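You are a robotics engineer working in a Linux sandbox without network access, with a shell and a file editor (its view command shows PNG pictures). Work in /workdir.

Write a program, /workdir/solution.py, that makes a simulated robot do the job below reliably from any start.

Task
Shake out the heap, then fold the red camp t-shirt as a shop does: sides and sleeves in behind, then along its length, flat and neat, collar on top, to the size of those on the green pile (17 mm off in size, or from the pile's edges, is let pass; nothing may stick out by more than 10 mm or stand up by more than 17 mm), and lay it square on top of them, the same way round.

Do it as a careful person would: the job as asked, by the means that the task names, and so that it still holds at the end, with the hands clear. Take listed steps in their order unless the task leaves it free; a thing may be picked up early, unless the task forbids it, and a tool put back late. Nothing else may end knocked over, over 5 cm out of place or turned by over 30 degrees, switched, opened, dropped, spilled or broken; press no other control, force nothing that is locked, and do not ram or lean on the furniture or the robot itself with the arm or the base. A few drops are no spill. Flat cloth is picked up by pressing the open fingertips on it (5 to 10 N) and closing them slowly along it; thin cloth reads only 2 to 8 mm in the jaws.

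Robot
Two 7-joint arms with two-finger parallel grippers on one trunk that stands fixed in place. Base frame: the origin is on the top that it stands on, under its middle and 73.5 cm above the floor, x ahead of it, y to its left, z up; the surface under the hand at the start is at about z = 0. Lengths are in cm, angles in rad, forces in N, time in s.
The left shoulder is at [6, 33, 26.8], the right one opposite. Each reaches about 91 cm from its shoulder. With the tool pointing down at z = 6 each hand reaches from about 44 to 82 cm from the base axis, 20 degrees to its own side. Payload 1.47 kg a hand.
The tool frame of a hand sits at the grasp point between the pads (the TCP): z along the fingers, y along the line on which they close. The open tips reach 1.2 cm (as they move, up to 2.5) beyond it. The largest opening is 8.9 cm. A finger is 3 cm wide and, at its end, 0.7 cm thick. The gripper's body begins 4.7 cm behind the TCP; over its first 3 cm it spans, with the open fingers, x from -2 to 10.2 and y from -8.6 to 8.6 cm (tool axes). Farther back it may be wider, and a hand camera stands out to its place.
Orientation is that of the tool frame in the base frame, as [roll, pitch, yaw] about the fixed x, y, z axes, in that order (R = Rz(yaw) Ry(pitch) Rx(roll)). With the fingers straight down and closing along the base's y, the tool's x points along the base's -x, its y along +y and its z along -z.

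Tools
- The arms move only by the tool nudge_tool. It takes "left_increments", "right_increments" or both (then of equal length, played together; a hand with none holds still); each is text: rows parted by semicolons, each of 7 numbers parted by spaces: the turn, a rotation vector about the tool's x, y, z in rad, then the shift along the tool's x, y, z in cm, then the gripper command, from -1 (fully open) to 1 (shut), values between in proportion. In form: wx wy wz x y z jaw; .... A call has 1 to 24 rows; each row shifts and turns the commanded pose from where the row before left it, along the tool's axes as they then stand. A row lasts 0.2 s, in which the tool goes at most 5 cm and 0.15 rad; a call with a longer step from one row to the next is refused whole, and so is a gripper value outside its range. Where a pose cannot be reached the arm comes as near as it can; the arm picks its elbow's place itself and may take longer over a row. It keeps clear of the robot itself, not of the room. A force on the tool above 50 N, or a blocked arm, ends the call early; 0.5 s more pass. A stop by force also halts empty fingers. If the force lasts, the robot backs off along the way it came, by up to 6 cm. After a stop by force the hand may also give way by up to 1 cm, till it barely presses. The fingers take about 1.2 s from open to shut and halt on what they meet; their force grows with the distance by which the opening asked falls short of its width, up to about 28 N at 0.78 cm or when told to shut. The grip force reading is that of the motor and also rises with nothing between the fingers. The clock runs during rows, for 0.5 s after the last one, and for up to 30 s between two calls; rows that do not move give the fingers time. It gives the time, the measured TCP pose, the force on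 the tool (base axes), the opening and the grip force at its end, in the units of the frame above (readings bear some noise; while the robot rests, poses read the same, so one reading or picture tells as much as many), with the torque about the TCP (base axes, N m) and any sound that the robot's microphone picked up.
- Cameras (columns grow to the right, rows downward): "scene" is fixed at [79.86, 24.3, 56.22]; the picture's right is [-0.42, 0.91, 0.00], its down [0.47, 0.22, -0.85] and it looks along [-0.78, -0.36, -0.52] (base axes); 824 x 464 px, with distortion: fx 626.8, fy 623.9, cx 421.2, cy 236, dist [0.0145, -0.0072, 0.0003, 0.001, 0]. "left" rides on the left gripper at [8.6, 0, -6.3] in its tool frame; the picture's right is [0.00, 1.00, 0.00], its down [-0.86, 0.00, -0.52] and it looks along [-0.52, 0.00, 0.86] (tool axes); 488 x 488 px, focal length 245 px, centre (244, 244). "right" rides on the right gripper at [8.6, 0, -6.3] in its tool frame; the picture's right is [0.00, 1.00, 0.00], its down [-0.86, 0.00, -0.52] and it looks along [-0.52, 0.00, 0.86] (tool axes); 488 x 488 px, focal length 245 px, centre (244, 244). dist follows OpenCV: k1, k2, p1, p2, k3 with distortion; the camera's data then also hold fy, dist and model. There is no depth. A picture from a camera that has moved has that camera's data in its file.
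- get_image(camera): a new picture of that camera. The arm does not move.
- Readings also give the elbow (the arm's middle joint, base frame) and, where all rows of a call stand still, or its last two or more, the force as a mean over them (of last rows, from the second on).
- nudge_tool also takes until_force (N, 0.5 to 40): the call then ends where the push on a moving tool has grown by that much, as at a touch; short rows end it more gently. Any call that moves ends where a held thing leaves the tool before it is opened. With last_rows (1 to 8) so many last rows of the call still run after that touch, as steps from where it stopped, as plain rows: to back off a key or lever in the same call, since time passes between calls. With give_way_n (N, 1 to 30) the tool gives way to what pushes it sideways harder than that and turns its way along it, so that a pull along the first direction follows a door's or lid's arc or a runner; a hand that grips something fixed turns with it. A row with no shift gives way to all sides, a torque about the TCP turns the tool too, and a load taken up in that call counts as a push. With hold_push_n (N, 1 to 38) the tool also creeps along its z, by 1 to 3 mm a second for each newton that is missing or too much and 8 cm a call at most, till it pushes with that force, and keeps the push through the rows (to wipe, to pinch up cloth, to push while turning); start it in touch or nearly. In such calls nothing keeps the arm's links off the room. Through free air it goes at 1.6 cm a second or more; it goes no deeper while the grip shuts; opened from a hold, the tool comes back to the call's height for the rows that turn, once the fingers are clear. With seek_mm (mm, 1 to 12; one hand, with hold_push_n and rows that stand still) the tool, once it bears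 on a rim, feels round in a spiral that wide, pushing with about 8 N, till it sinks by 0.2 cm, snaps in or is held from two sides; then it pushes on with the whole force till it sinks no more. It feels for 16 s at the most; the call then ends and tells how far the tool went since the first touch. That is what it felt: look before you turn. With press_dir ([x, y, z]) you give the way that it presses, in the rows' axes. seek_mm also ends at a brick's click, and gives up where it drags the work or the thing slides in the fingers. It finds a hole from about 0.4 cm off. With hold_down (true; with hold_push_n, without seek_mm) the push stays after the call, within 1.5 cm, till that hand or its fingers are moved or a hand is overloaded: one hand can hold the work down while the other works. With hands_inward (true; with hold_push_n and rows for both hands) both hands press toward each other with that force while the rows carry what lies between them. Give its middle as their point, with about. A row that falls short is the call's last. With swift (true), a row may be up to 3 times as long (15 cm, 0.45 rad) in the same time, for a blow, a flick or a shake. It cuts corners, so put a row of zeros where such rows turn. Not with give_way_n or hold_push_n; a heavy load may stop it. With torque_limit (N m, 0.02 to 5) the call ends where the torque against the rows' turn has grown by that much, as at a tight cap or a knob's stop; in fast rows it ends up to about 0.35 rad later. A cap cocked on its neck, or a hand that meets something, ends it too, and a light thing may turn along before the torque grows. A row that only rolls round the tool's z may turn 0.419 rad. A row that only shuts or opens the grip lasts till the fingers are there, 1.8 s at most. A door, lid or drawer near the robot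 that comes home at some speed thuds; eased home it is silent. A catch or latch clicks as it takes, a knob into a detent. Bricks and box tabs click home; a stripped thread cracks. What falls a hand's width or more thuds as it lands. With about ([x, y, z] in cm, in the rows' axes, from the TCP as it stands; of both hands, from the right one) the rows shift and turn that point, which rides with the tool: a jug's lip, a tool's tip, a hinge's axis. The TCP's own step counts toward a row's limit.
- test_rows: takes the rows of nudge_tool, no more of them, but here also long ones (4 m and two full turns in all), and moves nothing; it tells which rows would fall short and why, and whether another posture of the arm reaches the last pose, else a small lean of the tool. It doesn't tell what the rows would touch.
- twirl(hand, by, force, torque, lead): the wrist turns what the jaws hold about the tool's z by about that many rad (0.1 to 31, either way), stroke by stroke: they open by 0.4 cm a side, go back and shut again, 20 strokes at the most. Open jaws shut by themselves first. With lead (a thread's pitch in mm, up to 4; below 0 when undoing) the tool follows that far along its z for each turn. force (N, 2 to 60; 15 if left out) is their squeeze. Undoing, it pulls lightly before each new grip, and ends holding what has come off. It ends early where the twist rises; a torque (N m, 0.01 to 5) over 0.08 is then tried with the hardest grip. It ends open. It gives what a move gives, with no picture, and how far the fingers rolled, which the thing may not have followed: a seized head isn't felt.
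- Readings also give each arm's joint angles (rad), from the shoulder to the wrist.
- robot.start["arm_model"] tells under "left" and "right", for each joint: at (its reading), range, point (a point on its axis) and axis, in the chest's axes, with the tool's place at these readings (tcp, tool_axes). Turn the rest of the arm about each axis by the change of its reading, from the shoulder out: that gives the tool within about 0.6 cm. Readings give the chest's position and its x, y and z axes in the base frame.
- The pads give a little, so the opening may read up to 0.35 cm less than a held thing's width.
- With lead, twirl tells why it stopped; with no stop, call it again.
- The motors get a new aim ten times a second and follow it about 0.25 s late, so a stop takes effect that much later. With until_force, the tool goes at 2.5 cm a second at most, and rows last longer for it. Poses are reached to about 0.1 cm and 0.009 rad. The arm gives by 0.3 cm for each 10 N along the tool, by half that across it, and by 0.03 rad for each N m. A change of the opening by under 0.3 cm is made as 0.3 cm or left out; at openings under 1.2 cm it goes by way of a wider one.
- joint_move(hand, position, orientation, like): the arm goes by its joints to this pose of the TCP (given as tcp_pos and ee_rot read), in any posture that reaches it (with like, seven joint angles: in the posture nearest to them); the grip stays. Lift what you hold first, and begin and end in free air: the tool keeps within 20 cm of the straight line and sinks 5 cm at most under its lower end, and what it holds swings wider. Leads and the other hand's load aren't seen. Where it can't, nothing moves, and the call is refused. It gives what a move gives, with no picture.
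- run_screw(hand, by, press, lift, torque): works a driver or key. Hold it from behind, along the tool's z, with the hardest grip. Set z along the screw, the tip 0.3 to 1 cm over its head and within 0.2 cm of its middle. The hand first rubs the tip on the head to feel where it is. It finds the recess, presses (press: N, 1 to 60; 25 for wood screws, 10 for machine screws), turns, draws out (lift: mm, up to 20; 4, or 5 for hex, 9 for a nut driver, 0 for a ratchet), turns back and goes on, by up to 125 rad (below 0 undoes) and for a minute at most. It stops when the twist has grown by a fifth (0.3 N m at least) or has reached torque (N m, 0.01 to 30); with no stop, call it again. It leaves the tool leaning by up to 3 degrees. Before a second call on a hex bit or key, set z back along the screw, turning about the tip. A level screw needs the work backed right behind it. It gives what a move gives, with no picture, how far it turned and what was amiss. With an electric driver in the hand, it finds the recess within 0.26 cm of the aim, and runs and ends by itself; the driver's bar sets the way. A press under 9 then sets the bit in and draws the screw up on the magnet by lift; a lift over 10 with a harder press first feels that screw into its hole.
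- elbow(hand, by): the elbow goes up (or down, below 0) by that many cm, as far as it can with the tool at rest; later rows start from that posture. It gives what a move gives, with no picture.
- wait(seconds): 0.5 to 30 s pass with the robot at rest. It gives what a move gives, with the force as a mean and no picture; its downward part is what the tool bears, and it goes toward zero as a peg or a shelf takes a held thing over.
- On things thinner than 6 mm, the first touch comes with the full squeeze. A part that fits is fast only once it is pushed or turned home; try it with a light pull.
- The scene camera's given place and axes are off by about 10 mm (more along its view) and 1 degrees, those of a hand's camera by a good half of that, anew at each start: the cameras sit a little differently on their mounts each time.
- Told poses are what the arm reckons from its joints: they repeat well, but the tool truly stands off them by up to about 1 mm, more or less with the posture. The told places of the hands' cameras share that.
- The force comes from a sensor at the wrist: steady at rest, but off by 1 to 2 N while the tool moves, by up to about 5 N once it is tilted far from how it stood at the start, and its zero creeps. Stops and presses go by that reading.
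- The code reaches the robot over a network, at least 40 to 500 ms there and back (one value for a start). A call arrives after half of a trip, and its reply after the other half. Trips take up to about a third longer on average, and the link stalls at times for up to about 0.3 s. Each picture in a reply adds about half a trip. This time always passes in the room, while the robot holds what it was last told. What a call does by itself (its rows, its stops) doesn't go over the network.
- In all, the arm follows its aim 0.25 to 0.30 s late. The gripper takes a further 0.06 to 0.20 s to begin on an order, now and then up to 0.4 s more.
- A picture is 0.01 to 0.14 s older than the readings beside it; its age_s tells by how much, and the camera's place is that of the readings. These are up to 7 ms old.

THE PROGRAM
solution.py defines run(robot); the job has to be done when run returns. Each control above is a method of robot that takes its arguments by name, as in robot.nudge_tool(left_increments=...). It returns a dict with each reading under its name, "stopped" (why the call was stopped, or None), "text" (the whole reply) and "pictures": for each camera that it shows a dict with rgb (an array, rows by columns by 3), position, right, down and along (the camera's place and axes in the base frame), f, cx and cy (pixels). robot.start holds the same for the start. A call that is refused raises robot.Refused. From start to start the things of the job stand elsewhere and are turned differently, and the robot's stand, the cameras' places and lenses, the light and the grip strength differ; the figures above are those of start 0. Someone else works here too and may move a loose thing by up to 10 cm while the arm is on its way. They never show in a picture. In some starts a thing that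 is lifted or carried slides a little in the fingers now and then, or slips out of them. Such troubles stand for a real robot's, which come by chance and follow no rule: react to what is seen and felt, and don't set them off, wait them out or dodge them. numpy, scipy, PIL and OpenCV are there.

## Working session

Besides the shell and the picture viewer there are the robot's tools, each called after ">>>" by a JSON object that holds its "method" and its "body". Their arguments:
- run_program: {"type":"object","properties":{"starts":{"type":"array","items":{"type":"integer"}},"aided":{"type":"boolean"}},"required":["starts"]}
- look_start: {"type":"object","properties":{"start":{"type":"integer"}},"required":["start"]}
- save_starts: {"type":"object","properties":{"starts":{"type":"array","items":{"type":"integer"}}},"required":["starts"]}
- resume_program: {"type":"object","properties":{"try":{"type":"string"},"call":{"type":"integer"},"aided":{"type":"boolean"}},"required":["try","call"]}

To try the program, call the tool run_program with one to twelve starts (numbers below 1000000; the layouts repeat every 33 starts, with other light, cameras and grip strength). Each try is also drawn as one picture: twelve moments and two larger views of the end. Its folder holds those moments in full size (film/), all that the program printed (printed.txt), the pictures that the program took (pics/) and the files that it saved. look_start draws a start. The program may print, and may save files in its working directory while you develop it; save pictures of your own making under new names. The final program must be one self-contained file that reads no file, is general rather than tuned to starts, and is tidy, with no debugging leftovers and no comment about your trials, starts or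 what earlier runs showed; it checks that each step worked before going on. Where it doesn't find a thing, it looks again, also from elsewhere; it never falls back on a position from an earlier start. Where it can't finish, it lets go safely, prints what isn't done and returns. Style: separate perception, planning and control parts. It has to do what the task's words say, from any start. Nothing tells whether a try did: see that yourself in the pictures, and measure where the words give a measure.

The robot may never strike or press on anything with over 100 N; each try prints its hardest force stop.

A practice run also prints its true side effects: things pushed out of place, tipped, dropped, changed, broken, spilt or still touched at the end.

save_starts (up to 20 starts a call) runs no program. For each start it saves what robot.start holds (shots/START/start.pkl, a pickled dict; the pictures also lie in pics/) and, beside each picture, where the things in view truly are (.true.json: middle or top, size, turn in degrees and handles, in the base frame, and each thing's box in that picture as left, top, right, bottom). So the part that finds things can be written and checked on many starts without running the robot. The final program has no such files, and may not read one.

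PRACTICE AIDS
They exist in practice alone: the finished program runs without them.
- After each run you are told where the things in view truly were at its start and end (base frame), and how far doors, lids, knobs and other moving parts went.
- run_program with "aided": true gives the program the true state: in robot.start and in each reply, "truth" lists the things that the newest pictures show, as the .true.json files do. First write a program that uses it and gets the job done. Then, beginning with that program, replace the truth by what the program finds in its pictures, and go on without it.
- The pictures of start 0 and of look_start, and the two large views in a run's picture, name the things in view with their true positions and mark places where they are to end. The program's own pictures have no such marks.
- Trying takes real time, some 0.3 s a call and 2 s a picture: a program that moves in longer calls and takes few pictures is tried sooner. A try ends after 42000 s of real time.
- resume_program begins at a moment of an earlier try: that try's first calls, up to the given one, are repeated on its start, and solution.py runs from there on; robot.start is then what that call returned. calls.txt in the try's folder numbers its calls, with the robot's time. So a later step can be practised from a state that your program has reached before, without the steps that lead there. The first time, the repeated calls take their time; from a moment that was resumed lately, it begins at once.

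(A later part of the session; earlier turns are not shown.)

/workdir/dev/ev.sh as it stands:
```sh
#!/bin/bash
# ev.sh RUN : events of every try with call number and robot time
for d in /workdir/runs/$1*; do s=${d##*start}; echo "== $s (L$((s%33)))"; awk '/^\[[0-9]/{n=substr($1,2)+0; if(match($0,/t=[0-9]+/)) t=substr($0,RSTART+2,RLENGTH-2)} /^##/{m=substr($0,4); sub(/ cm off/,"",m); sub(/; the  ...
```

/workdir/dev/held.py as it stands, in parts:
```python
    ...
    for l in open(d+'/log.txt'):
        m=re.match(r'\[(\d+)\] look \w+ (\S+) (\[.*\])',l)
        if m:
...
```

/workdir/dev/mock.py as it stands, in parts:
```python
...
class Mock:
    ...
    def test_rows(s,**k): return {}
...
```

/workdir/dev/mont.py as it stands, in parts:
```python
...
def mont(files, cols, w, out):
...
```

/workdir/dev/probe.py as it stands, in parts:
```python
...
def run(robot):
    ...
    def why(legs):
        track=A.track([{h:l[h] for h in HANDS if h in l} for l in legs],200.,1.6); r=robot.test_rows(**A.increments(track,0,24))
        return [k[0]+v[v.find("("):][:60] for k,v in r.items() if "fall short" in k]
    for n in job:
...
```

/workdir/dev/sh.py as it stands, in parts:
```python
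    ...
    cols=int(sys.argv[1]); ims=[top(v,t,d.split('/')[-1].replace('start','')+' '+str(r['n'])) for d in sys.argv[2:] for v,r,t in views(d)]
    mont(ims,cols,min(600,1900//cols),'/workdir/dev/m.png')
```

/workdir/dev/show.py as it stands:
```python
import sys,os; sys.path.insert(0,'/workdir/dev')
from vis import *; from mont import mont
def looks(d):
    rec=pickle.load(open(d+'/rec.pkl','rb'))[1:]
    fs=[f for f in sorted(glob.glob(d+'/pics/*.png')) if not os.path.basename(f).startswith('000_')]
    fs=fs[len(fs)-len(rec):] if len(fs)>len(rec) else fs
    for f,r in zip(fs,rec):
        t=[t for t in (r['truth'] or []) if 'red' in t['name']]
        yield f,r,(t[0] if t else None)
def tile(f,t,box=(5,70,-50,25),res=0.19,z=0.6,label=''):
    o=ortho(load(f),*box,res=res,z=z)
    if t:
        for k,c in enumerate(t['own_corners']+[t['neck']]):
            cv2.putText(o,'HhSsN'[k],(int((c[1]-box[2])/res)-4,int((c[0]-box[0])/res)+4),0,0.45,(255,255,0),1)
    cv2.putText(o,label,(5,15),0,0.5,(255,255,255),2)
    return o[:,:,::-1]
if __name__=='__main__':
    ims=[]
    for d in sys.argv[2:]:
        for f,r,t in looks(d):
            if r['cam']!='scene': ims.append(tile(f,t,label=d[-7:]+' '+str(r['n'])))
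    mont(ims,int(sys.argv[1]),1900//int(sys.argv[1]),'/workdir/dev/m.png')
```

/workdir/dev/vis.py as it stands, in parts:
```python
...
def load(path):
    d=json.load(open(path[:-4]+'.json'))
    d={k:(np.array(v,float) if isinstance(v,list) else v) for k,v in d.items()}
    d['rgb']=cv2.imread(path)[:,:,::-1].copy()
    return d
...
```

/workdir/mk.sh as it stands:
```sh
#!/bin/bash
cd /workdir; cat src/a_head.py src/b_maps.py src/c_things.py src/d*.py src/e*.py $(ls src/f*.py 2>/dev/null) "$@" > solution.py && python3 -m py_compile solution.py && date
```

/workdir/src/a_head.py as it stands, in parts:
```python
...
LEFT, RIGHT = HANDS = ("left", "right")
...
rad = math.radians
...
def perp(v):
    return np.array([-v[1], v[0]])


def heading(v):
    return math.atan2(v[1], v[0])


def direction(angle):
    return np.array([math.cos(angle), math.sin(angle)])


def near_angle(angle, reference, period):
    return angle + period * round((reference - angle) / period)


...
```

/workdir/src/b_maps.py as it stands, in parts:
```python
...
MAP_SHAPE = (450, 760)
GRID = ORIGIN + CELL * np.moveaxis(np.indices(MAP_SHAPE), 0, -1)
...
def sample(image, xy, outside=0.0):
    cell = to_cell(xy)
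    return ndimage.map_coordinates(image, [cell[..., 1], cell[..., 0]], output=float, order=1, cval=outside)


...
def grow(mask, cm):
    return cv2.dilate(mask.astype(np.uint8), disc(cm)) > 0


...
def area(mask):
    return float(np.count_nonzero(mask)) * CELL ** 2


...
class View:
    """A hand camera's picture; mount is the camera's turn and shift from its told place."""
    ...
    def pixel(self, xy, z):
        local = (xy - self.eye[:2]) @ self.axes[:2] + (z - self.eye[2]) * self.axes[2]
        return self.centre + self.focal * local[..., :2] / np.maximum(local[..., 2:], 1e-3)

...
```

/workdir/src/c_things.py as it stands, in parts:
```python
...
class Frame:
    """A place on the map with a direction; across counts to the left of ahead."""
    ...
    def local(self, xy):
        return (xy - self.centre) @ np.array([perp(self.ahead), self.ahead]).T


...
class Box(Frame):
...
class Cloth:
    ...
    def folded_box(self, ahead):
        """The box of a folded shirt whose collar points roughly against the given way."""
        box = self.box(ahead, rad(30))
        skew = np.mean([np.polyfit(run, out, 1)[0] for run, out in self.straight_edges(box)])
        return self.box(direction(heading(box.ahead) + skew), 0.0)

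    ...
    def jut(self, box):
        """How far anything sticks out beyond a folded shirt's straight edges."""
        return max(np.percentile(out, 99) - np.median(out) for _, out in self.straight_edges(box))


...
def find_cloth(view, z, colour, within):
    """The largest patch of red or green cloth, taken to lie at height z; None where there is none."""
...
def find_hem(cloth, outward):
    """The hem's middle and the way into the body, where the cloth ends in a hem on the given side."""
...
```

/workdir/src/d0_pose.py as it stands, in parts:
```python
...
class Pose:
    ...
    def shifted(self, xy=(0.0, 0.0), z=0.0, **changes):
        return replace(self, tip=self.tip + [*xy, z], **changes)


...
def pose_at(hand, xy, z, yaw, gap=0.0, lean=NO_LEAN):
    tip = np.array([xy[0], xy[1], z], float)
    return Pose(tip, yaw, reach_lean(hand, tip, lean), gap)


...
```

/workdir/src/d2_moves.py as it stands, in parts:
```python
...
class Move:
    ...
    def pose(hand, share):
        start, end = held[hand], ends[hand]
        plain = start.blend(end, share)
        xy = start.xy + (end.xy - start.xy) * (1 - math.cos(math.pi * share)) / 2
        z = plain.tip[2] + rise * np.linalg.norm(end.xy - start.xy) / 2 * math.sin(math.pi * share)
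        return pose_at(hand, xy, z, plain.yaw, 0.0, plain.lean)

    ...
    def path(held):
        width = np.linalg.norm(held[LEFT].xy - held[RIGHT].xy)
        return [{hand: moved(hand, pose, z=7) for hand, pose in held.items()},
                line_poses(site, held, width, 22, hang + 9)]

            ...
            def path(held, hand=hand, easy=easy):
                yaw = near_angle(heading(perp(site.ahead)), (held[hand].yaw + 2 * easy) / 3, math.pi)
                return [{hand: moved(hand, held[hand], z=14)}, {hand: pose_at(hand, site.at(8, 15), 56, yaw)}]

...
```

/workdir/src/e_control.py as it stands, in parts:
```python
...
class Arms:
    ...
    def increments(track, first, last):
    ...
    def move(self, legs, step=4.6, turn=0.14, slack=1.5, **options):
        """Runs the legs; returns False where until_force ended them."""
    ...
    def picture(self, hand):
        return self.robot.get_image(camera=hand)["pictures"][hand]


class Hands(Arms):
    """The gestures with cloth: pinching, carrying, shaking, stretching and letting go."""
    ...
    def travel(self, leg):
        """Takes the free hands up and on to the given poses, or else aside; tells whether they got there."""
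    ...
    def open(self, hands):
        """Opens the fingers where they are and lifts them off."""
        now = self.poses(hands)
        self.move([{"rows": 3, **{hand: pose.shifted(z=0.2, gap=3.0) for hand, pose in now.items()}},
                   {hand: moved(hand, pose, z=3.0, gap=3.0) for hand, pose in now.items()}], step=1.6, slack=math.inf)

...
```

```bash
cd /workdir && cat > dev/probe2.py <<'E'
def run(robot):
    A=Hands(robot); f=open("log.txt","w")
    def P(*a): print(*a,file=f,flush=True)
    A.move([{h:A.pose(h).shifted(gap=0.5) for h in HANDS},{"rows":4}],slack=99); A.asked={h:0.5 for h in HANDS}
    def why(legs):
        track=A.track([{h:l[h] for h in HANDS if h in l} for l in legs],200.,1.6); r=robot.test_rows(**A.increments(track,0,24))
        return [k[0]+v[v.find("("):][:80] for k,v in r.items() if "fall short" in k]
    for yaw in (-90,-118,-180,-270):
        A.travel({RIGHT:pose_at(RIGHT,(25,-10),25,rad(yaw),0.5)})
        for r in (13,11,9,7,5,3):
            xy=direction(rad(-35))*r
            P(yaw,r,why([{RIGHT:pose_at(RIGHT,xy+[8,0],3,rad(yaw),0.5)},{RIGHT:pose_at(RIGHT,xy,0.8,rad(yaw),0.5)}]))
    A.travel({RIGHT:pose_at(RIGHT,(14,-10),6,rad(-118),0.5)}); A.picture("scene")
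E
./mk.sh dev/probe2.py; grep -n -B8 -A3 'was blocked' runs/041_start160/log.txt | cut -c1-260
```

```text
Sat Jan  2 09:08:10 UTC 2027
453-[442] travel/swing t=845.7 real=8574 | l [27.1,47.0,30.5] F[-0.9,-0.9,0.2] g2.0 e51 j0.0,-0.0 | r [34.2,-1.0,49.9] F[0.9,-0.9,-0.1] g2.0 e57 j0.2,0.9 
454-[443] look right seek/look [[[22.6, -22.4, 3.1], [42.1, -9.1, 1.1], [23.0, 22.0, 1.0], [53.2, -16.0, 0.5]], [44.9, 8.8, 0.7], 0.65, 4.4]
455-[444] look right seek/look [[[22.6, -22.4, 3.1], [42.1, -9.1, 1.1], [23.0, 22.0, 1.0], [53.2, -16.0, 0.5]], [44.9, 8.8, 0.7], 0.65, 4.4]
456-[445] travel/swing t=851.2 real=8579 | l [27.1,47.0,30.5] F[-0.7,-1.1,-0.4] g2.0 e51 j0.0,-0.0 | r [51.3,-15.7,18.5] F[0.9,-0.9,0.0] g2.0 e56 j-0.1,-1.9 
457-[446] travel/swing t=852.9 real=8580 | l [24.1,20.0,18.4] F[-0.4,-1.1,0.2] g2.0 e46 j0.5,-0.7 | r [51.3,-15.7,18.5] F[1.0,-1.0,0.1] g2.0 e56 j-0.1,-1.9 
458-[447] test take/can_reach
459-[448] take/take t=855.3 real=8583 | l [24.1,20.1,3.7] F[-0.9,-1.3,-0.6] g4.0 e55 j0.6,-0.6 | r [51.3,-15.6,3.8] F[0.9,-0.9,0.0] g4.0 e52 j-0.1,-1.9 
460-[449] take/take t=858.4 real=8615 | l [23.9,20.4,2.6] F[-0.8,-1.5,6.5] g0.48 e55 j0.6,-0.7 | r [51.8,-15.9,2.7] F[-1.2,-0.4,6.8] g0.36 e52 j-0.1,-1.9 
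461:[450] take_sleeves/carry t=859.1 real=8626 | l [23.9,20.3,2.7] F[-1.2,-1.2,1.8] g0.48 e55 j0.6,-0.7 | r [51.8,-15.9,2.7] F[0.6,-1.2,1.4] g0.36 e52 j-0.1,-1.9 STOP stopped in row 1 (left hand): the arm was blocked (arm near the robot's body); the commanded 
462:## Starting again: stopped in row 1 (left hand): the arm was blocked (arm near the robot's body); the commanded pose is now the measured one
463-[451] put_down/open t=861.6 real=8649 | l [23.9,20.4,5.7] F[-0.6,-1.2,0.0] g3.0 e53 j0.6,-0.7 | r [51.8,-15.9,5.6] F[0.9,-1.0,-0.2] g3.0 e53 j-0.1,-1.9 
464-[452] put_down/travel t=863.7 real=8650 | l [23.9,20.4,18.5] F[-0.9,-0.8,-0.2] g3.0 e47 j0.4,-0.6 | r [51.7,-15.9,18.4] F[0.8,-1.1,-0.2] g3.0 e55 j-0.1,-1.9 
465-[453] travel/swing t=865.6 real=8651 | l [27.0,47.0,30.4] F[-0.9,-1.2,-0.3] g3.0 e51 j0.0,-0.0 | r [51.8,-15.9,18.4] F[0.7,-0.9,-0.1] g3.0 e55 j-0.1,-1.9 
```

>>> {"method": "run_program", "body": {"starts": [1]}}

```text
start 1: the program ran to its end; ended at 20 s after 32 calls; force stops 0; side effects: none; picture: runs/044_start1/film.png
truly, at the start (base frame, cm): red camp t-shirt middle [49.4, -4.7, 2.9], its own corners (two of the hem, then the upper outer ends) [[43.9, -2.6, 0.1], [50.2, -2.2, 0.1], [57.0, -0.2, 0.2], [43.0, -8.7, 0.1]], the middle of its top edge [55.3, -4.4, 1.7], 20% lying open; folded green t-shirt middle [51.8, 41.4, 4.0], turned 102.0 degrees; folded green t-shirt middle [51.9, 40.5, 1.9], turned 99.0 degrees; shirt board middle [52.2, 41.2, 0.5], turned 100.0 degrees
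truly, at the end (base frame, cm): red camp t-shirt middle [49.4, -4.7, 2.9], its own corners (two of the hem, then the upper outer ends) [[43.9, -2.6, 0.1], [50.2, -2.2, 0.1], [57.0, -0.2, 0.2], [43.0, -8.7, 0.1]], the middle of its top edge [55.3, -4.4, 1.7], 20% lying open; folded green t-shirt middle [51.8, 41.4, 4.0], turned 102.0 degrees; folded green t-shirt middle [51.9, 40.5, 1.9], turned 99.0 degrees; shirt board middle [52.2, 41.2, 0.5], turned 100.0 degrees
```

```bash
cd /workdir && cat runs/044_start1/log.txt; ls runs/044_start1/pics
```

```text
-90 13 []
-90 11 []
-90 9 []
-90 7 ["r(row 2: the arm would meet the robot's body; short by 1.9 cm and 0.0 rad; no cle"]
-90 5 ["r(row 2: the arm would meet the robot's body; short by 4.0 cm and 0.0 rad; no cle"]
-90 3 ["r(row 2: the arm would meet the robot's body; short by 6.5 cm and 0.0 rad; no cle"]
-118 13 []
-118 11 []
-118 9 []
-118 7 ["r(row 2: the arm would meet the robot's body; short by 2.3 cm and 0.0 rad; no cle"]
-118 5 ["r(row 2: the arm would meet the robot's body; short by 4.5 cm and 0.0 rad; no cle"]
-118 3 ["r(row 2: the arm would meet the robot's body; short by 6.4 cm and 0.0 rad; no cle"]
-180 13 []
-180 11 []
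-180 9 []
-180 7 []
-180 5 ["r(row 2: the arm would meet the robot's body; short by 2.6 cm and 0.0 rad; no cle"]
-180 3 ["r(row 2: the arm would meet the robot's body; short by 4.7 cm and 0.0 rad; no cle"]
-270 13 []
-270 11 []
-270 9 []
-270 7 ["r(row 2: the arm would meet the robot's body; short by 1.3 cm and 0.0 rad; no cle"]
-270 5 ["r(row 2: the arm would meet the robot's body; short by 4.1 cm and 0.0 rad; no cle"]
-270 3 ["r(row 2: the arm would meet the robot's body; short by 6.5 cm and 0.0 rad; no cle"]
000_left.json
000_left.png
000_right.json
000_right.png
000_scene.json
000_scene.png
035_scene.json
035_scene.png
```

```bash
cd /workdir/dev && cat pk.py; python3 pk.py 041; ./ev.sh 041 2>&1 | cut -c1-250 | head -80
```

```text
from sh import *
"packet statistics: corners in the packet's frame (across, from the fold) after the length fold and on the pile"
import glob
for a in sys.argv[1:]:
  for d in sorted(glob.glob('/workdir/runs/'+a+'*')):
    try: rec=pickle.load(open(d+'/rec.pkl','rb')); N=rec[0]['notes']; M=N['mounts']; ahead=N['folding']['ahead']
    except Exception: continue
    table=np.unpackbits(N['table'])[:np.prod(MAP_SHAPE)].reshape(MAP_SHAPE).astype(bool); last=None
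    for f,r,t in looks(d):
        if r['tag']!='seek/look' or not t: continue
        v=View(r['cam'],load(f),M[r['cam']]); on=t['top_z']>7
        if v.eye[2]>48.5: continue
        c=find_cloth(v,6.9 if on else 1.8,'red',grow(table,6))
        if not c or not c.whole: continue
        try: b=c.folded_box(N['pile']['ahead'] if on else ahead)
        except Setback: continue
        Q=b.local(np.array(t['own_corners'])[:,:2]); Q[:,1]=b.length/2-Q[:,1]
        if last is not None and last[0]==on and np.abs(last[1]-Q).max()<1: continue
        last=(on,Q)
        print(d[-12:].replace('start',''),r['n'],'pile ' if on else 'table',f"{b.width:.1f}x{b.length:.1f} jut {c.jut(b):.1f} z{t['top_z']}",'  '.join(f"{k}({q[0]:5.1f},{q[1]:4.1f})" for k,q in zip('HhSs',Q)))
041_132 196 table 18.6x20.8 jut 0.3 z4.1 H( -2.3,18.1)  h(  2.7,18.6)  S( -1.6, 8.6)  s(  5.1,12.3)
041_132 214 pile  18.5x20.4 jut 0.4 z9.3 H( -2.6,16.6)  h(  1.8,17.5)  S( -0.9, 4.9)  s(  4.4,11.5)
041_132 476 table 18.2x21.1 jut 0.4 z3.8 H( -2.0,18.3)  h(  3.0,18.6)  S( -3.1,11.5)  s(  5.2,13.8)
041_132 494 pile  18.1x21.0 jut 0.2 z8.8 H( -1.6,17.5)  h(  3.2,18.2)  S( -3.0,10.9)  s(  5.1,13.8)
041_136 219 table 21.4x22.9 jut 2.4 z5.5 H( -3.7,17.8)  h(  2.5,16.7)  S( 11.1,12.0)  s( -6.0, 8.7)
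041_136 524 table 20.2x20.9 jut 0.4 z4.4 H( -2.5,18.1)  h(  4.3,18.4)  S( -0.9,13.1)  s(  0.0, 9.0)
041_136 542 pile  19.9x21.4 jut 0.4 z8.9 H( -1.7,18.2)  h(  4.3,17.9)  S( -0.7,12.5)  s(  0.6, 8.7)
041_137 249 table 19.6x21.9 jut 0.4 z4.2 H( -0.6,17.5)  h(  5.0,15.3)  S( -1.8,13.3)  s(  2.1,11.6)
041_137 267 pile  19.6x21.2 jut 0.3 z9.4 H( -0.7,16.9)  h(  5.3,14.8)  S( -1.6,12.5)  s(  2.4,10.9)
041_137 524 table 19.3x22.0 jut 0.5 z3.6 H( -2.0,16.9)  h(  3.8,17.9)  S(  0.4,11.3)  s(  3.0,10.1)
041_137 542 pile  19.3x21.7 jut 0.9 z8.9 H( -2.1,16.6)  h(  3.3,17.6)  S(  0.3,10.9)  s(  2.8,10.1)
041_141 241 table 18.5x21.8 jut 0.2 z3.2 H( -2.3,19.1)  h(  4.1,18.6)  S(  0.2,12.6)  s(  5.0,12.6)
041_141 259 pile  18.8x21.2 jut 0.2 z9.0 H( -2.4,18.6)  h(  4.2,17.9)  S(  0.2,11.8)  s(  4.9,12.0)
041_141 478 table 17.6x21.3 jut 0.3 z3.7 H( -1.3,18.6)  h(  3.5,18.1)  S(  3.3,12.0)  s( -4.7,12.5)
041_141 496 pile  17.9x21.2 jut 0.3 z8.9 H( -2.1,18.2)  h(  3.6,17.6)  S(  2.9,11.5)  s( -4.9,11.8)
041_144 416 table 21.2x22.8 jut 0.6 z4.9 H( -0.7,18.3)  h(  5.1,16.9)  S(  0.9,13.1)  s( -5.4,10.6)
041_144 436 pile  20.5x22.9 jut 1.2 z10.0 H(  0.5,11.8)  h(  5.7,16.6)  S(  2.2,10.1)  s( -5.1, 8.8)
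041_148 179 table 19.1x20.9 jut 0.4 z4.4 H( -2.2,17.3)  h(  3.8,19.0)  S(  1.5, 7.9)  s(  3.1,12.9)
041_148 197 pile  19.9x20.7 jut 0.7 z9.0 H( -2.7,16.8)  h(  3.5,18.4)  S(  1.9, 7.5)  s(  3.1,12.7)
041_148 447 table 18.4x21.0 jut 0.3 z4.0 H( -2.7,18.3)  h(  3.1,18.8)  S(  5.8,12.3)  s(  4.4,13.3)
041_148 465 pile  18.3x20.5 jut 0.6 z9.1 H( -2.9,17.6)  h(  3.3,17.6)  S(  5.5,10.6)  s(  4.1,12.5)
041_150 209 table 20.1x23.1 jut 1.1 z3.3 H( -5.5,16.4)  h(  2.1,17.1)  S(  6.9,14.4)  s( -5.3,10.0)
041_150 227 pile  19.5x22.3 jut 0.5 z8.6 H( -5.2,15.9)  h(  1.3,17.1)  S(  6.0,14.8)  s( -5.5, 9.6)
041_156 211 table 20.1x21.8 jut 0.6 z5.1 H( -0.6,17.3)  h(  4.9,16.9)  S(  2.8,11.0)  s( -1.3, 8.8)
041_156 229 pile  20.3x21.8 jut 0.3 z9.5 H( -0.5,17.4)  h(  6.3,16.8)  S(  3.4,10.4)  s( -0.9, 8.4)
041_156 449 table 18.2x22.0 jut 0.6 z4.0 H( -2.5,18.6)  h(  3.4,17.5)  S(  1.3,13.8)  s( -6.0, 9.7)
041_156 467 pile  18.0x21.7 jut 0.4 z8.8 H( -3.6,18.9)  h(  3.5,17.0)  S(  1.6,13.3)  s( -6.3,10.0)
041_157 268 table 22.4x22.3 jut 0.7 z5.0 H( -1.1,17.4)  h(  3.7,17.4)  S( 11.8, 3.5)  s( -1.6,11.1)
041_157 288 pile  21.3x21.7 jut 1.3 z9.4 H( -4.7, 3.5)  h(  4.6,17.1)  S( 11.0, 6.5)  s( -5.3, 9.6)
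041_157 560 table 21.2x20.1 jut 0.4 z5.0 H( -4.0,16.4)  h(  0.5,17.1)  S( 10.1, 3.1)  s(-10.5,10.9)
041_157 580 pile  22.0x23.4 jut 2.0 z10.5 H( -5.0,17.1)  h( -8.7,-0.1)  S( 11.4, 9.2)  s( -9.2,13.8)
041_160 250 table 18.3x21.9 jut 0.4 z4.0 H( -2.8,18.8)  h(  2.4,17.4)  S( -0.5,14.2)  s(  4.8,11.6)
041_160 268 pile  18.5x21.8 jut 0.3 z9.1 H( -2.8,18.1)  h(  2.0,16.5)  S( -0.5,13.2)  s(  4.4,10.9)
041_162 305 table 18.1x21.5 jut 0.2 z3.2 H( -2.2,17.0)  h(  3.5,17.5)  S( -4.2,12.3)  s(  4.7,13.1)
041_163 382 table 18.7x20.2 jut 0.9 z4.3 H( -3.0,17.9)  h(  4.9,16.9)  S(  7.5,10.9)  s(  1.0, 9.8)
041_163 400 pile  18.9x20.6 jut 0.6 z9.2 H( -4.8,18.4)  h(  4.1,17.2)  S(  7.4,11.6)  s(  1.3, 8.9)
== 132 (L0)
laid out: 1.00 sleeves 0.55, length 1.042; laid out: 0.98 sleeves 0.90, length 1.030; the first side: 0.6; the width: 0.5; an edge: 0.3; the size: 2.4; an edge: 0.3; the size: 1.3; the place: 1.6; DONE 436; !! #266 t436 once more
laid out: 1.00 sleeves 0.59, length 1.033; laid out: 1.00 sleeves 1.00, length 1.022; the first side: 0.3; the width: 0.6; an edge: 0.4; the size: 2.0; an edge: 0.4; the size: 0.9; the place: 1.0; DONE 911; The red shirt lies folded on the green pile
== 136 (L4)
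laid out: 1.00 sleeves 0.55, length 1.031; laid out: 0.99 sleeves 0.61, length 1.011; the first side: 0.5; the width: 0.2; an edge: 2.4; the size: 2.8; !! #237 t461 the arms do not reach
laid out: 1.00 sleeves 0.57, length 1.038; laid out: 1.00 sleeves 0.58, length 1.009; the first side: 0.4; the width: 0.2; an edge: 0.4; the size: 2.2; an edge: 0.5; the size: 1.5; the place: 0.9; DONE 1175; The red shirt lies folded on the green pil
== 137 (L5)
laid out: 1.00 sleeves 0.45, length 1.037; laid out: 1.00 sleeves 0.83, length 0.983; the first side: 0.6; the width: 0.1; an edge: 0.5; the size: 1.2; an edge: 0.4; the size: 1.0; the place: 1.1; DONE 622; !! #319 t621 once more
laid out: 1.00 sleeves 0.51, length 1.035; laid out: 1.00 sleeves 0.60, length 1.017; the first side: 0.2; the width: 0.3; an edge: 0.5; the size: 1.1; an edge: 0.5; the size: 0.5; the place: 0.8; DONE 1147; The red shirt lies folded on the green pil
== 141 (L9)
laid out: 1.00 sleeves 0.47, length 1.040; laid out: 1.00 sleeves 0.99, length 1.024; the first side: 0.5; the width: 0.7; an edge: 0.2; the size: 1.4; an edge: 0.3; the size: 0.8; the place: 0.5; DONE 582; !! #311 t582 once more
laid out: 1.00 sleeves 0.17, length 1.039; laid out: 1.00 sleeves 0.49, length 1.018; laid out: 1.00 sleeves 0.57, length 1.005; the first side: 0.7; the width: 0.7; an edge: 0.3; the size: 1.9; an edge: 0.2; the size: 0.8; the place: 0.9; DONE 1002;
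== 144 (L12)
!! #199 t423 the shirt does not come open
laid out: 1.00 sleeves 0.62, length 1.048; laid out: 1.00 sleeves 0.72, length 1.027; the first side: 0.6; the width: 0.5; an edge: 0.6; the size: 2.4; an edge: 0.7; the size: 1.8; the place: 2.4; DONE 957; The red shirt lies folded on the green pile
== 148 (L16)
laid out: 0.99 sleeves 0.88, length 1.034; the first side: 0.4; the width: 0.3; an edge: 0.4; the size: 2.2; an edge: 0.6; the size: 1.3; the place: 2.1; DONE 432; !! #249 t432 once more
laid out: 1.00 sleeves 0.56, length 1.036; laid out: 1.00 sleeves 1.00, length 1.021; the first side: 0.5; the width: 0.2; an edge: 0.3; the size: 2.0; an edge: 0.4; the size: 1.0; the place: 0.9; DONE 902; The red shirt lies folded on the green pile
== 150 (L18)
laid out: 1.00 sleeves 0.56, length 1.045; laid out: 1.00 sleeves 0.64, length 1.021; the first side: 0.4; the width: 0.1; an edge: 1.1; the size: 1.4; an edge: 0.9; the size: 1.0; the place: 1.2; DONE 481; !! #281 t480 once more
!! #464 t861 the shirt does not come open
CAP; 
== 156 (L24)
laid out: 1.00 sleeves 0.20, length 1.041; laid out: 0.99 sleeves 0.44, length 1.034; laid out: 0.98 sleeves 0.60, length 0.983; the first side: 0.6; the width: 0.3; an edge: 0.6; the size: 1.4; an edge: 0.2; the size: 1.5; the place: 0.8; DONE 543; 
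laid out: 1.00 sleeves 0.22, length 1.031; laid out: 1.00 sleeves 0.62, length 1.023; laid out: 1.00 sleeves 0.67, length 0.984; the first side: 0.5; the width: 0.7; an edge: 0.6; the size: 1.2; an edge: 0.3; the size: 0.6; the place: 1.3; DONE 981; 
== 157 (L25)
laid out: 1.00 sleeves 0.60, length 1.029; laid out: 1.00 sleeves 0.75, length 1.005; the first side: 0.5; the width: 0.6; an edge: 0.7; the size: 3.8; an edge: 1.0; the size: 2.7; the place: 2.0; DONE 637; !! #342 t636 once more
laid out: 1.00 sleeves 0.56, length 1.036; laid out: 1.00 sleeves 0.64, length 1.036; the first side: 0.5; the width: 0.3; an edge: 0.4; the size: 3.0; an edge: 1.8; the size: 3.5; the place: 2.5; DONE 1175; The red shirt lies folded on the green pil
== 160 (L28)
laid out: 1.00 sleeves 0.76, length 1.033; laid out: 1.00 sleeves 0.99, length 1.017; the first side: 0.2; the width: 0.7; an edge: 0.4; the size: 1.3; an edge: 0.3; the size: 0.4; the place: 0.8; DONE 583; !! #320 t583 once more
!! #450 t859 stopped in row 1 (left hand): the arm was blocked (arm near the robot's body)
CAP; 
== 162 (L30)
laid out: 1.00 sleeves 0.97, length 1.031; the first side: 0.4; the width: 0.8; an edge: 0.2; the size: 1.8; an edge: 0.4; the size: 0.7; the place: 0.6; DONE 726; !! #376 t725 once more
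!! #566 t1136 the shirt does not come open
CAP; 
== 163 (L31)
!! #195 t400 the shirt does not come open
laid out: 1.00 sleeves 0.49, length 1.039; laid out: 1.00 sleeves 0.57, length 1.008; the first side: 1.3; the width: 0.5; an edge: 0.9; the size: 2.8; an edge: 0.5; the size: 1.6; the place: 1.6; DONE 835; The red shirt lies folded on the green pile
```

```bash
cd /workdir/dev && cat > fin.py <<'E'
from sh import *
"the finished shirt against the true pile: edges (left,right,fold,collar; + is beyond the pile)"
import re
rows=[]
for a in sys.argv[1:]:
  for d in sorted(glob.glob('/workdir/runs/'+a+'*')):
    try: rec=pickle.load(open(d+'/rec.pkl','rb')); N=rec[0]['notes']; M=N['mounts']; ahead=N['pile']['ahead']
    except Exception: continue
    table=np.unpackbits(N['table']).reshape(MAP_SHAPE).astype(bool)
    lines=open(d+'/log.txt').read().split('\n'); want=[]; n=None
    for l in lines:
        m=re.match(r'\[(\d+)\] look',l)
        if m: n=int(m.group(1))
        if l.startswith('## the place'): want.append(n)
    G=None
    for f,r,t in looks(d):
        for g in r['truth'] or []:
            if 'green' in g['name'] and g['centre'][2]>3: G=g
        if r['n'] not in want: continue
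        v=View(r['cam'],load(f),M[r['cam']]); c=find_cloth(v,6.9,'red',grow(table,6))
        P=Box(np.array(G['centre'][:2]),-direction(rad(G['yaw']+90)),18.9,22.9); b=c.folded_box(P.ahead)
        Q=P.local(GRID[c.mask]); lo,hi=np.percentile(Q,[0.3,99.7],axis=0)
        e=[hi[0]-9.45,-lo[0]-9.45,hi[1]-11.45,-lo[1]-11.45]; off=P.local(b.centre); tc=P.local(np.array(t['centre'][:2])) if t else [9,9]
        rows.append([b.width,b.length,*off,*e])
        print(d[-12:].replace('start',''),r['n'],f"{b.width:.1f}x{b.length:.1f} off {off.round(1)} turn {math.degrees(near_angle(heading(b.ahead)-heading(P.ahead),0,2*math.pi)):.1f} edges {np.round(e,1)} jut {c.jut(b):.1f} z {t and t['top_z']} true mid {np.round(tc,1)}",t and t.get('size'))
print(np.median(rows,0).round(2),np.std(rows,0).round(2))
E
python3 fin.py 041; python3 fin.py 038
```

```text
041_132 266 18.4x21.4 off [ 0.7 -0.7] turn -2.7 edges [ 0.4 -0.8 -1.4 -0.1] jut 0.3 z 8.1 true mid [1.1 0.7] None
041_132 546 18.3x21.7 off [-0.3 -0.3] turn -3.0 edges [-0.5 -0.1 -0.8 -0.3] jut 0.4 z 8.0 true mid [-0.2  0.7] None
041_136 594 20.1x21.7 off [-0.2 -0.1] turn 0.2 edges [ 0.3  0.8 -0.8 -0.5] jut 0.5 z 8.0 true mid [-0.1  0.9] None
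041_137 319 19.6x22.0 off [-0.1  0. ] turn -3.9 edges [ 0.3  0.6 -0.2 -0.5] jut 0.4 z 8.1 true mid [-0.3  1.1] None
041_137 594 19.0x22.1 off [-0.1  0.2] turn -1.9 edges [-0.2  0.3 -0.3 -0.5] jut 0.5 z 8.1 true mid [-0.   1.3] None
041_141 311 18.8x21.9 off [0.1 0. ] turn -0.3 edges [ 0.  -0.1 -0.5 -0.6] jut 0.3 z 7.9 true mid [-0.2  0.9] None
041_141 548 17.8x22.0 off [ 0.2 -0.1] turn -2.1 edges [-0.6 -0.6 -0.5 -0.3] jut 0.2 z 8.1 true mid [-0.1  0.7] None
041_144 488 20.6x23.1 off [-0.8  1.3] turn 4.5 edges [ 0.5  1.5  1.8 -1.4] jut 0.7 z 8.7 true mid [0.2 3.3] None
041_148 249 19.8x21.6 off [ 0.7 -0.4] turn -4.4 edges [ 1.4 -0.  -1.1  0. ] jut 0.6 z 8.2 true mid [0.7 0.5] None
041_148 517 18.3x21.5 off [-0.3 -0.2] turn 0.2 edges [-0.7  0.  -1.  -0.5] jut 0.4 z 8.1 true mid [-0.   0.6] None
041_150 281 19.7x23.0 off [-0.   0.5] turn -3.0 edges [ 0.6  0.4  0.3 -0.5] jut 0.9 z 7.8 true mid [0.2 1.5] None
041_156 281 20.2x22.4 off [-0.1  0.2] turn -0.8 edges [ 0.5  0.7 -0.1 -0.5] jut 0.2 z 7.9 true mid [-0.   1.4] None
041_156 519 18.3x22.1 off [-0.5  0.6] turn 2.2 edges [-0.9  0.2  0.1 -0.9] jut 0.3 z 8.1 true mid [-0.8  1.6] None
041_157 342 21.2x22.5 off [-0.2  1.8] turn 0.2 edges [ 1.   1.3  1.6 -2. ] jut 1.1 z 8.6 true mid [0.8 3.6] None
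041_157 634 22.1x23.6 off [-0.4  1.1] turn -4.0 edges [ 1.1  2.4  1.5 -0.8] jut 1.7 z 9.7 true mid [-1.9  2.5] None
041_160 320 18.4x22.2 off [-0.  0.] turn 1.6 edges [-0.2 -0.3 -0.3 -0.3] jut 0.3 z 7.9 true mid [0.  1.2] None
041_162 376 18.4x22.1 off [0.1 0.2] turn -1.3 edges [-0.3 -0.2 -0.2 -0.6] jut 0.4 z 7.8 true mid [0.1 1.1] None
041_163 454 18.8x20.9 off [1.2 0. ] turn -1.0 edges [ 1.  -1.1 -1.  -1. ] jut 0.5 z 8.4 true mid [1.5 0.8] None
[18.89 22.04 -0.07  0.04  0.28  0.11 -0.3  -0.5 ] [1.14 0.64 0.46 0.61 0.65 0.84 0.91 0.47]
038_101 290 19.4x23.4 off [ 0.1 -0.3] turn -1.5 edges [ 0.2  0.2 -0.2  0.4] jut 0.5 z 7.9 true mid [0.4 0.2] None
038_103 417 20.6x22.2 off [-0.   0.1] turn -2.7 edges [ 0.7  0.9 -0.4 -0.3] jut 1.5 z 8.4 true mid [-0.9  1. ] None
038_111 307 22.5x24.3 off [-0.2  0.7] turn 2.5 edges [ 1.7  1.9  1.6 -0. ] jut 1.1 z 8.2 true mid [1.1 2.7] None
038_113 300 19.1x22.4 off [0.1 0.4] turn -1.4 edges [ 0.2  0.1  0.1 -0.6] jut 0.5 z 8.1 true mid [0.3 1. ] None
038_114 483 21.0x22.4 off [-0.6  0.8] turn -0.7 edges [ 0.4  1.7  0.5 -1. ] jut 0.5 z 8.2 true mid [-1.  2.] None
038_116 275 20.8x23.4 off [-0.   0.1] turn -2.5 edges [0.7 1.2 0.3 0.1] jut 0.7 z 8.0 true mid [-0.1  1.1] None
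038_117 282 21.1x22.4 off [-0.1 -0.2] turn 0.4 edges [ 1.   1.2 -0.5 -0. ] jut 0.8 z 8.4 true mid [0.3 1.4] None
038_119 392 20.0x22.4 off [-0.8  0.4] turn -1.2 edges [-0.4  1.4  0.1 -0.6] jut 0.4 z 7.7 true mid [-0.3  1.5] None
038_120 284 18.4x22.2 off [ 0.2 -0.8] turn -2.0 edges [ 0.2 -0.2 -1.3  0.4] jut 0.3 z 8.1 true mid [0.1 0.3] None
038_124 355 22.0x22.9 off [-0.   0.5] turn -0.5 edges [ 1.5  1.6  0.4 -0.5] jut 0.6 z 8.2 true mid [0.5 1.5] None
038_129 283 19.3x23.2 off [-0.4  0.4] turn -2.3 edges [-0.3  0.8  0.5  0. ] jut 0.8 z 8.4 true mid [-0.7  1.4] None
038_130 285 19.8x24.0 off [0.1 0.7] turn 4.6 edges [ 1.1  0.   1.5 -0.3] jut 0.8 z 8.3 true mid [1.1 2.5] None
[20.26 22.65 -0.03  0.36  0.56  1.06  0.2  -0.18] [1.18 0.67 0.3  0.44 0.63 0.69 0.77 0.41]
```

```bash
cd /workdir && ls old; grep -n 'PACKET_HANG *,.*=\|PACKET_HANG *=\|crease =' old/*/*.py | cut -c1-200; grep -n 'PACKET_HANG' old/src_038/*.py | cut -c1-220
```

```text
src1
src_028
src_031
src_032
src_034
src_035
src_036
src_037
src_038
src_041
old/src_028/d2_moves.py:4:PACKET_HANG, SCOOP = 16.4, rad(20)  # the packet is gripped this far from its fold, with the fingers leaning in
old/src_031/d2_moves.py:4:PACKET_HANG, SCOOP = 16.4, rad(20)  # the packet is gripped this far from its fold, with the fingers leaning in
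old/src_032/d2_moves.py:4:PACKET_HANG, SCOOP = 16.4, rad(20)  # the packet is gripped this far from its fold, with the fingers leaning in
old/src_034/d2_moves.py:4:PACKET_HANG, SCOOP = 16.0, rad(22)  # the packet is gripped this far from its fold, with the fingers leaning in
old/src_035/d2_moves.py:4:PACKET_HANG, SCOOP = 16.0, rad(22)  # the packet is gripped this far from its fold, with the fingers leaning in
old/src_036/d2_moves.py:4:PACKET_HANG, SCOOP = 16.0, rad(22)  # the packet is gripped this far from its fold, with the fingers leaning in
old/src_037/d2_moves.py:4:PACKET_HANG, SCOOP = 16.0, rad(22)  # the packet is gripped this far from its fold, with the fingers leaning in
old/src_037/d2_moves.py:286:    crease = LENGTH - 1.5 - room.pile.length
old/src_038/d2_moves.py:4:PACKET_HANG, SCOOP = 16.0, rad(22)  # the packet is gripped this far from its fold, with the fingers leaning in
old/src_038/d2_moves.py:284:    crease = LENGTH - 1.5 - room.pile.length
old/src_041/d2_moves.py:4:PACKET_HANG, SCOOP = 15.0, rad(22)  # the packet is gripped this far from its fold, with the fingers leaning in
old/src_041/d2_moves.py:290:    crease = LENGTH - 1.5 - room.pile.length
old/src_038/d2_moves.py:4:PACKET_HANG, SCOOP = 16.0, rad(22)  # the packet is gripped this far from its fold, with the fingers leaning in
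old/src_038/d2_moves.py:320:                [(5, 8), (PACKET_HANG - 3, PACKET_HANG - 1), (PACKET_HANG - 3, PACKET_HANG + 10)]]
old/src_038/d2_moves.py:323:        yield Move(side_scoops(cloth, packet, packet.length / 2 - PACKET_HANG, rad(pitch), depth), path)
old/src_038/d2_moves.py:331:                   [(PACKET_HANG, PACKET_HANG + 4), (PACKET_HANG, PACKET_HANG + 1), (1.9, 5.4), (-0.1, 1.3)]]
```

```bash
cd /workdir/dev && cat > flap.py <<'E'
import sys,re; sys.path.insert(0,'/workdir/dev')
from sh import *
out=[]
for d in sorted(sum((glob.glob('/workdir/runs/'+p) for p in sys.argv[1:]),[])):
    try: rec=pickle.load(open(d+'/rec.pkl','rb')); N=rec[0]['notes']; A=Frame(**N['airing']); T=np.unpackbits(N['table']).reshape(MAP_SHAPE)>0
    except Exception: continue
    last=None
    for f,r,t in looks(d):
        if not t or 'seek' not in r['tag'] or t['top_z']>6: continue
        C=np.array(t['own_corners'])[:,:2]
        if last is not None and np.abs(C-last).max()<0.5: continue
        if np.linalg.norm(C[0]-C[1])<24 or (C[0]+C[1]-C[2]-C[3])@A.ahead<20: continue
        v=View(r['cam'],load(f),N['mounts'][r['cam']]); c=find_cloth(v,0.6,'red',grow(T,6))
        if not c or not c.whole: continue
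        h=find_hem(c,A.ahead)
        if not h: continue
        last=C; front=(C[0]-C[1])@perp(A.ahead)<0
        a,b=np.meshgrid(np.arange(-16,16,0.2),np.arange(35,12,-0.2)); XY=h.centre+a[...,None]*perp(h.ahead)+b[...,None]*h.ahead
        im=cv2.remap(v.rgb,v.pixel(XY,0.8).astype(np.float32),None,cv2.INTER_CUBIC)
        out.append((bool(front),d[-12:].replace('start',''),r['n'],area(c.printed),im,sample(c.mask,XY)))
pickle.dump(out,open('/tmp/flap.pkl','wb'))
ims=[]
for fr,name,n,pr,im,_ in sorted(out,key=lambda o:(o[0],o[3])):
    if pr>9: continue
    im=cv2.resize(im[:,:,::-1],None,fx=1.5,fy=1.5); cv2.putText(im,f"{'F' if fr else 'B'} {name} {n}",(3,165),0,0.5,(255,255,255),1); ims.append(im)
print(len(ims),len(out)); mont(ims,8,240,'/workdir/dev/m.png')
E
python3 flap.py '03[5678]*' '041*'
```

```text
89 109
```

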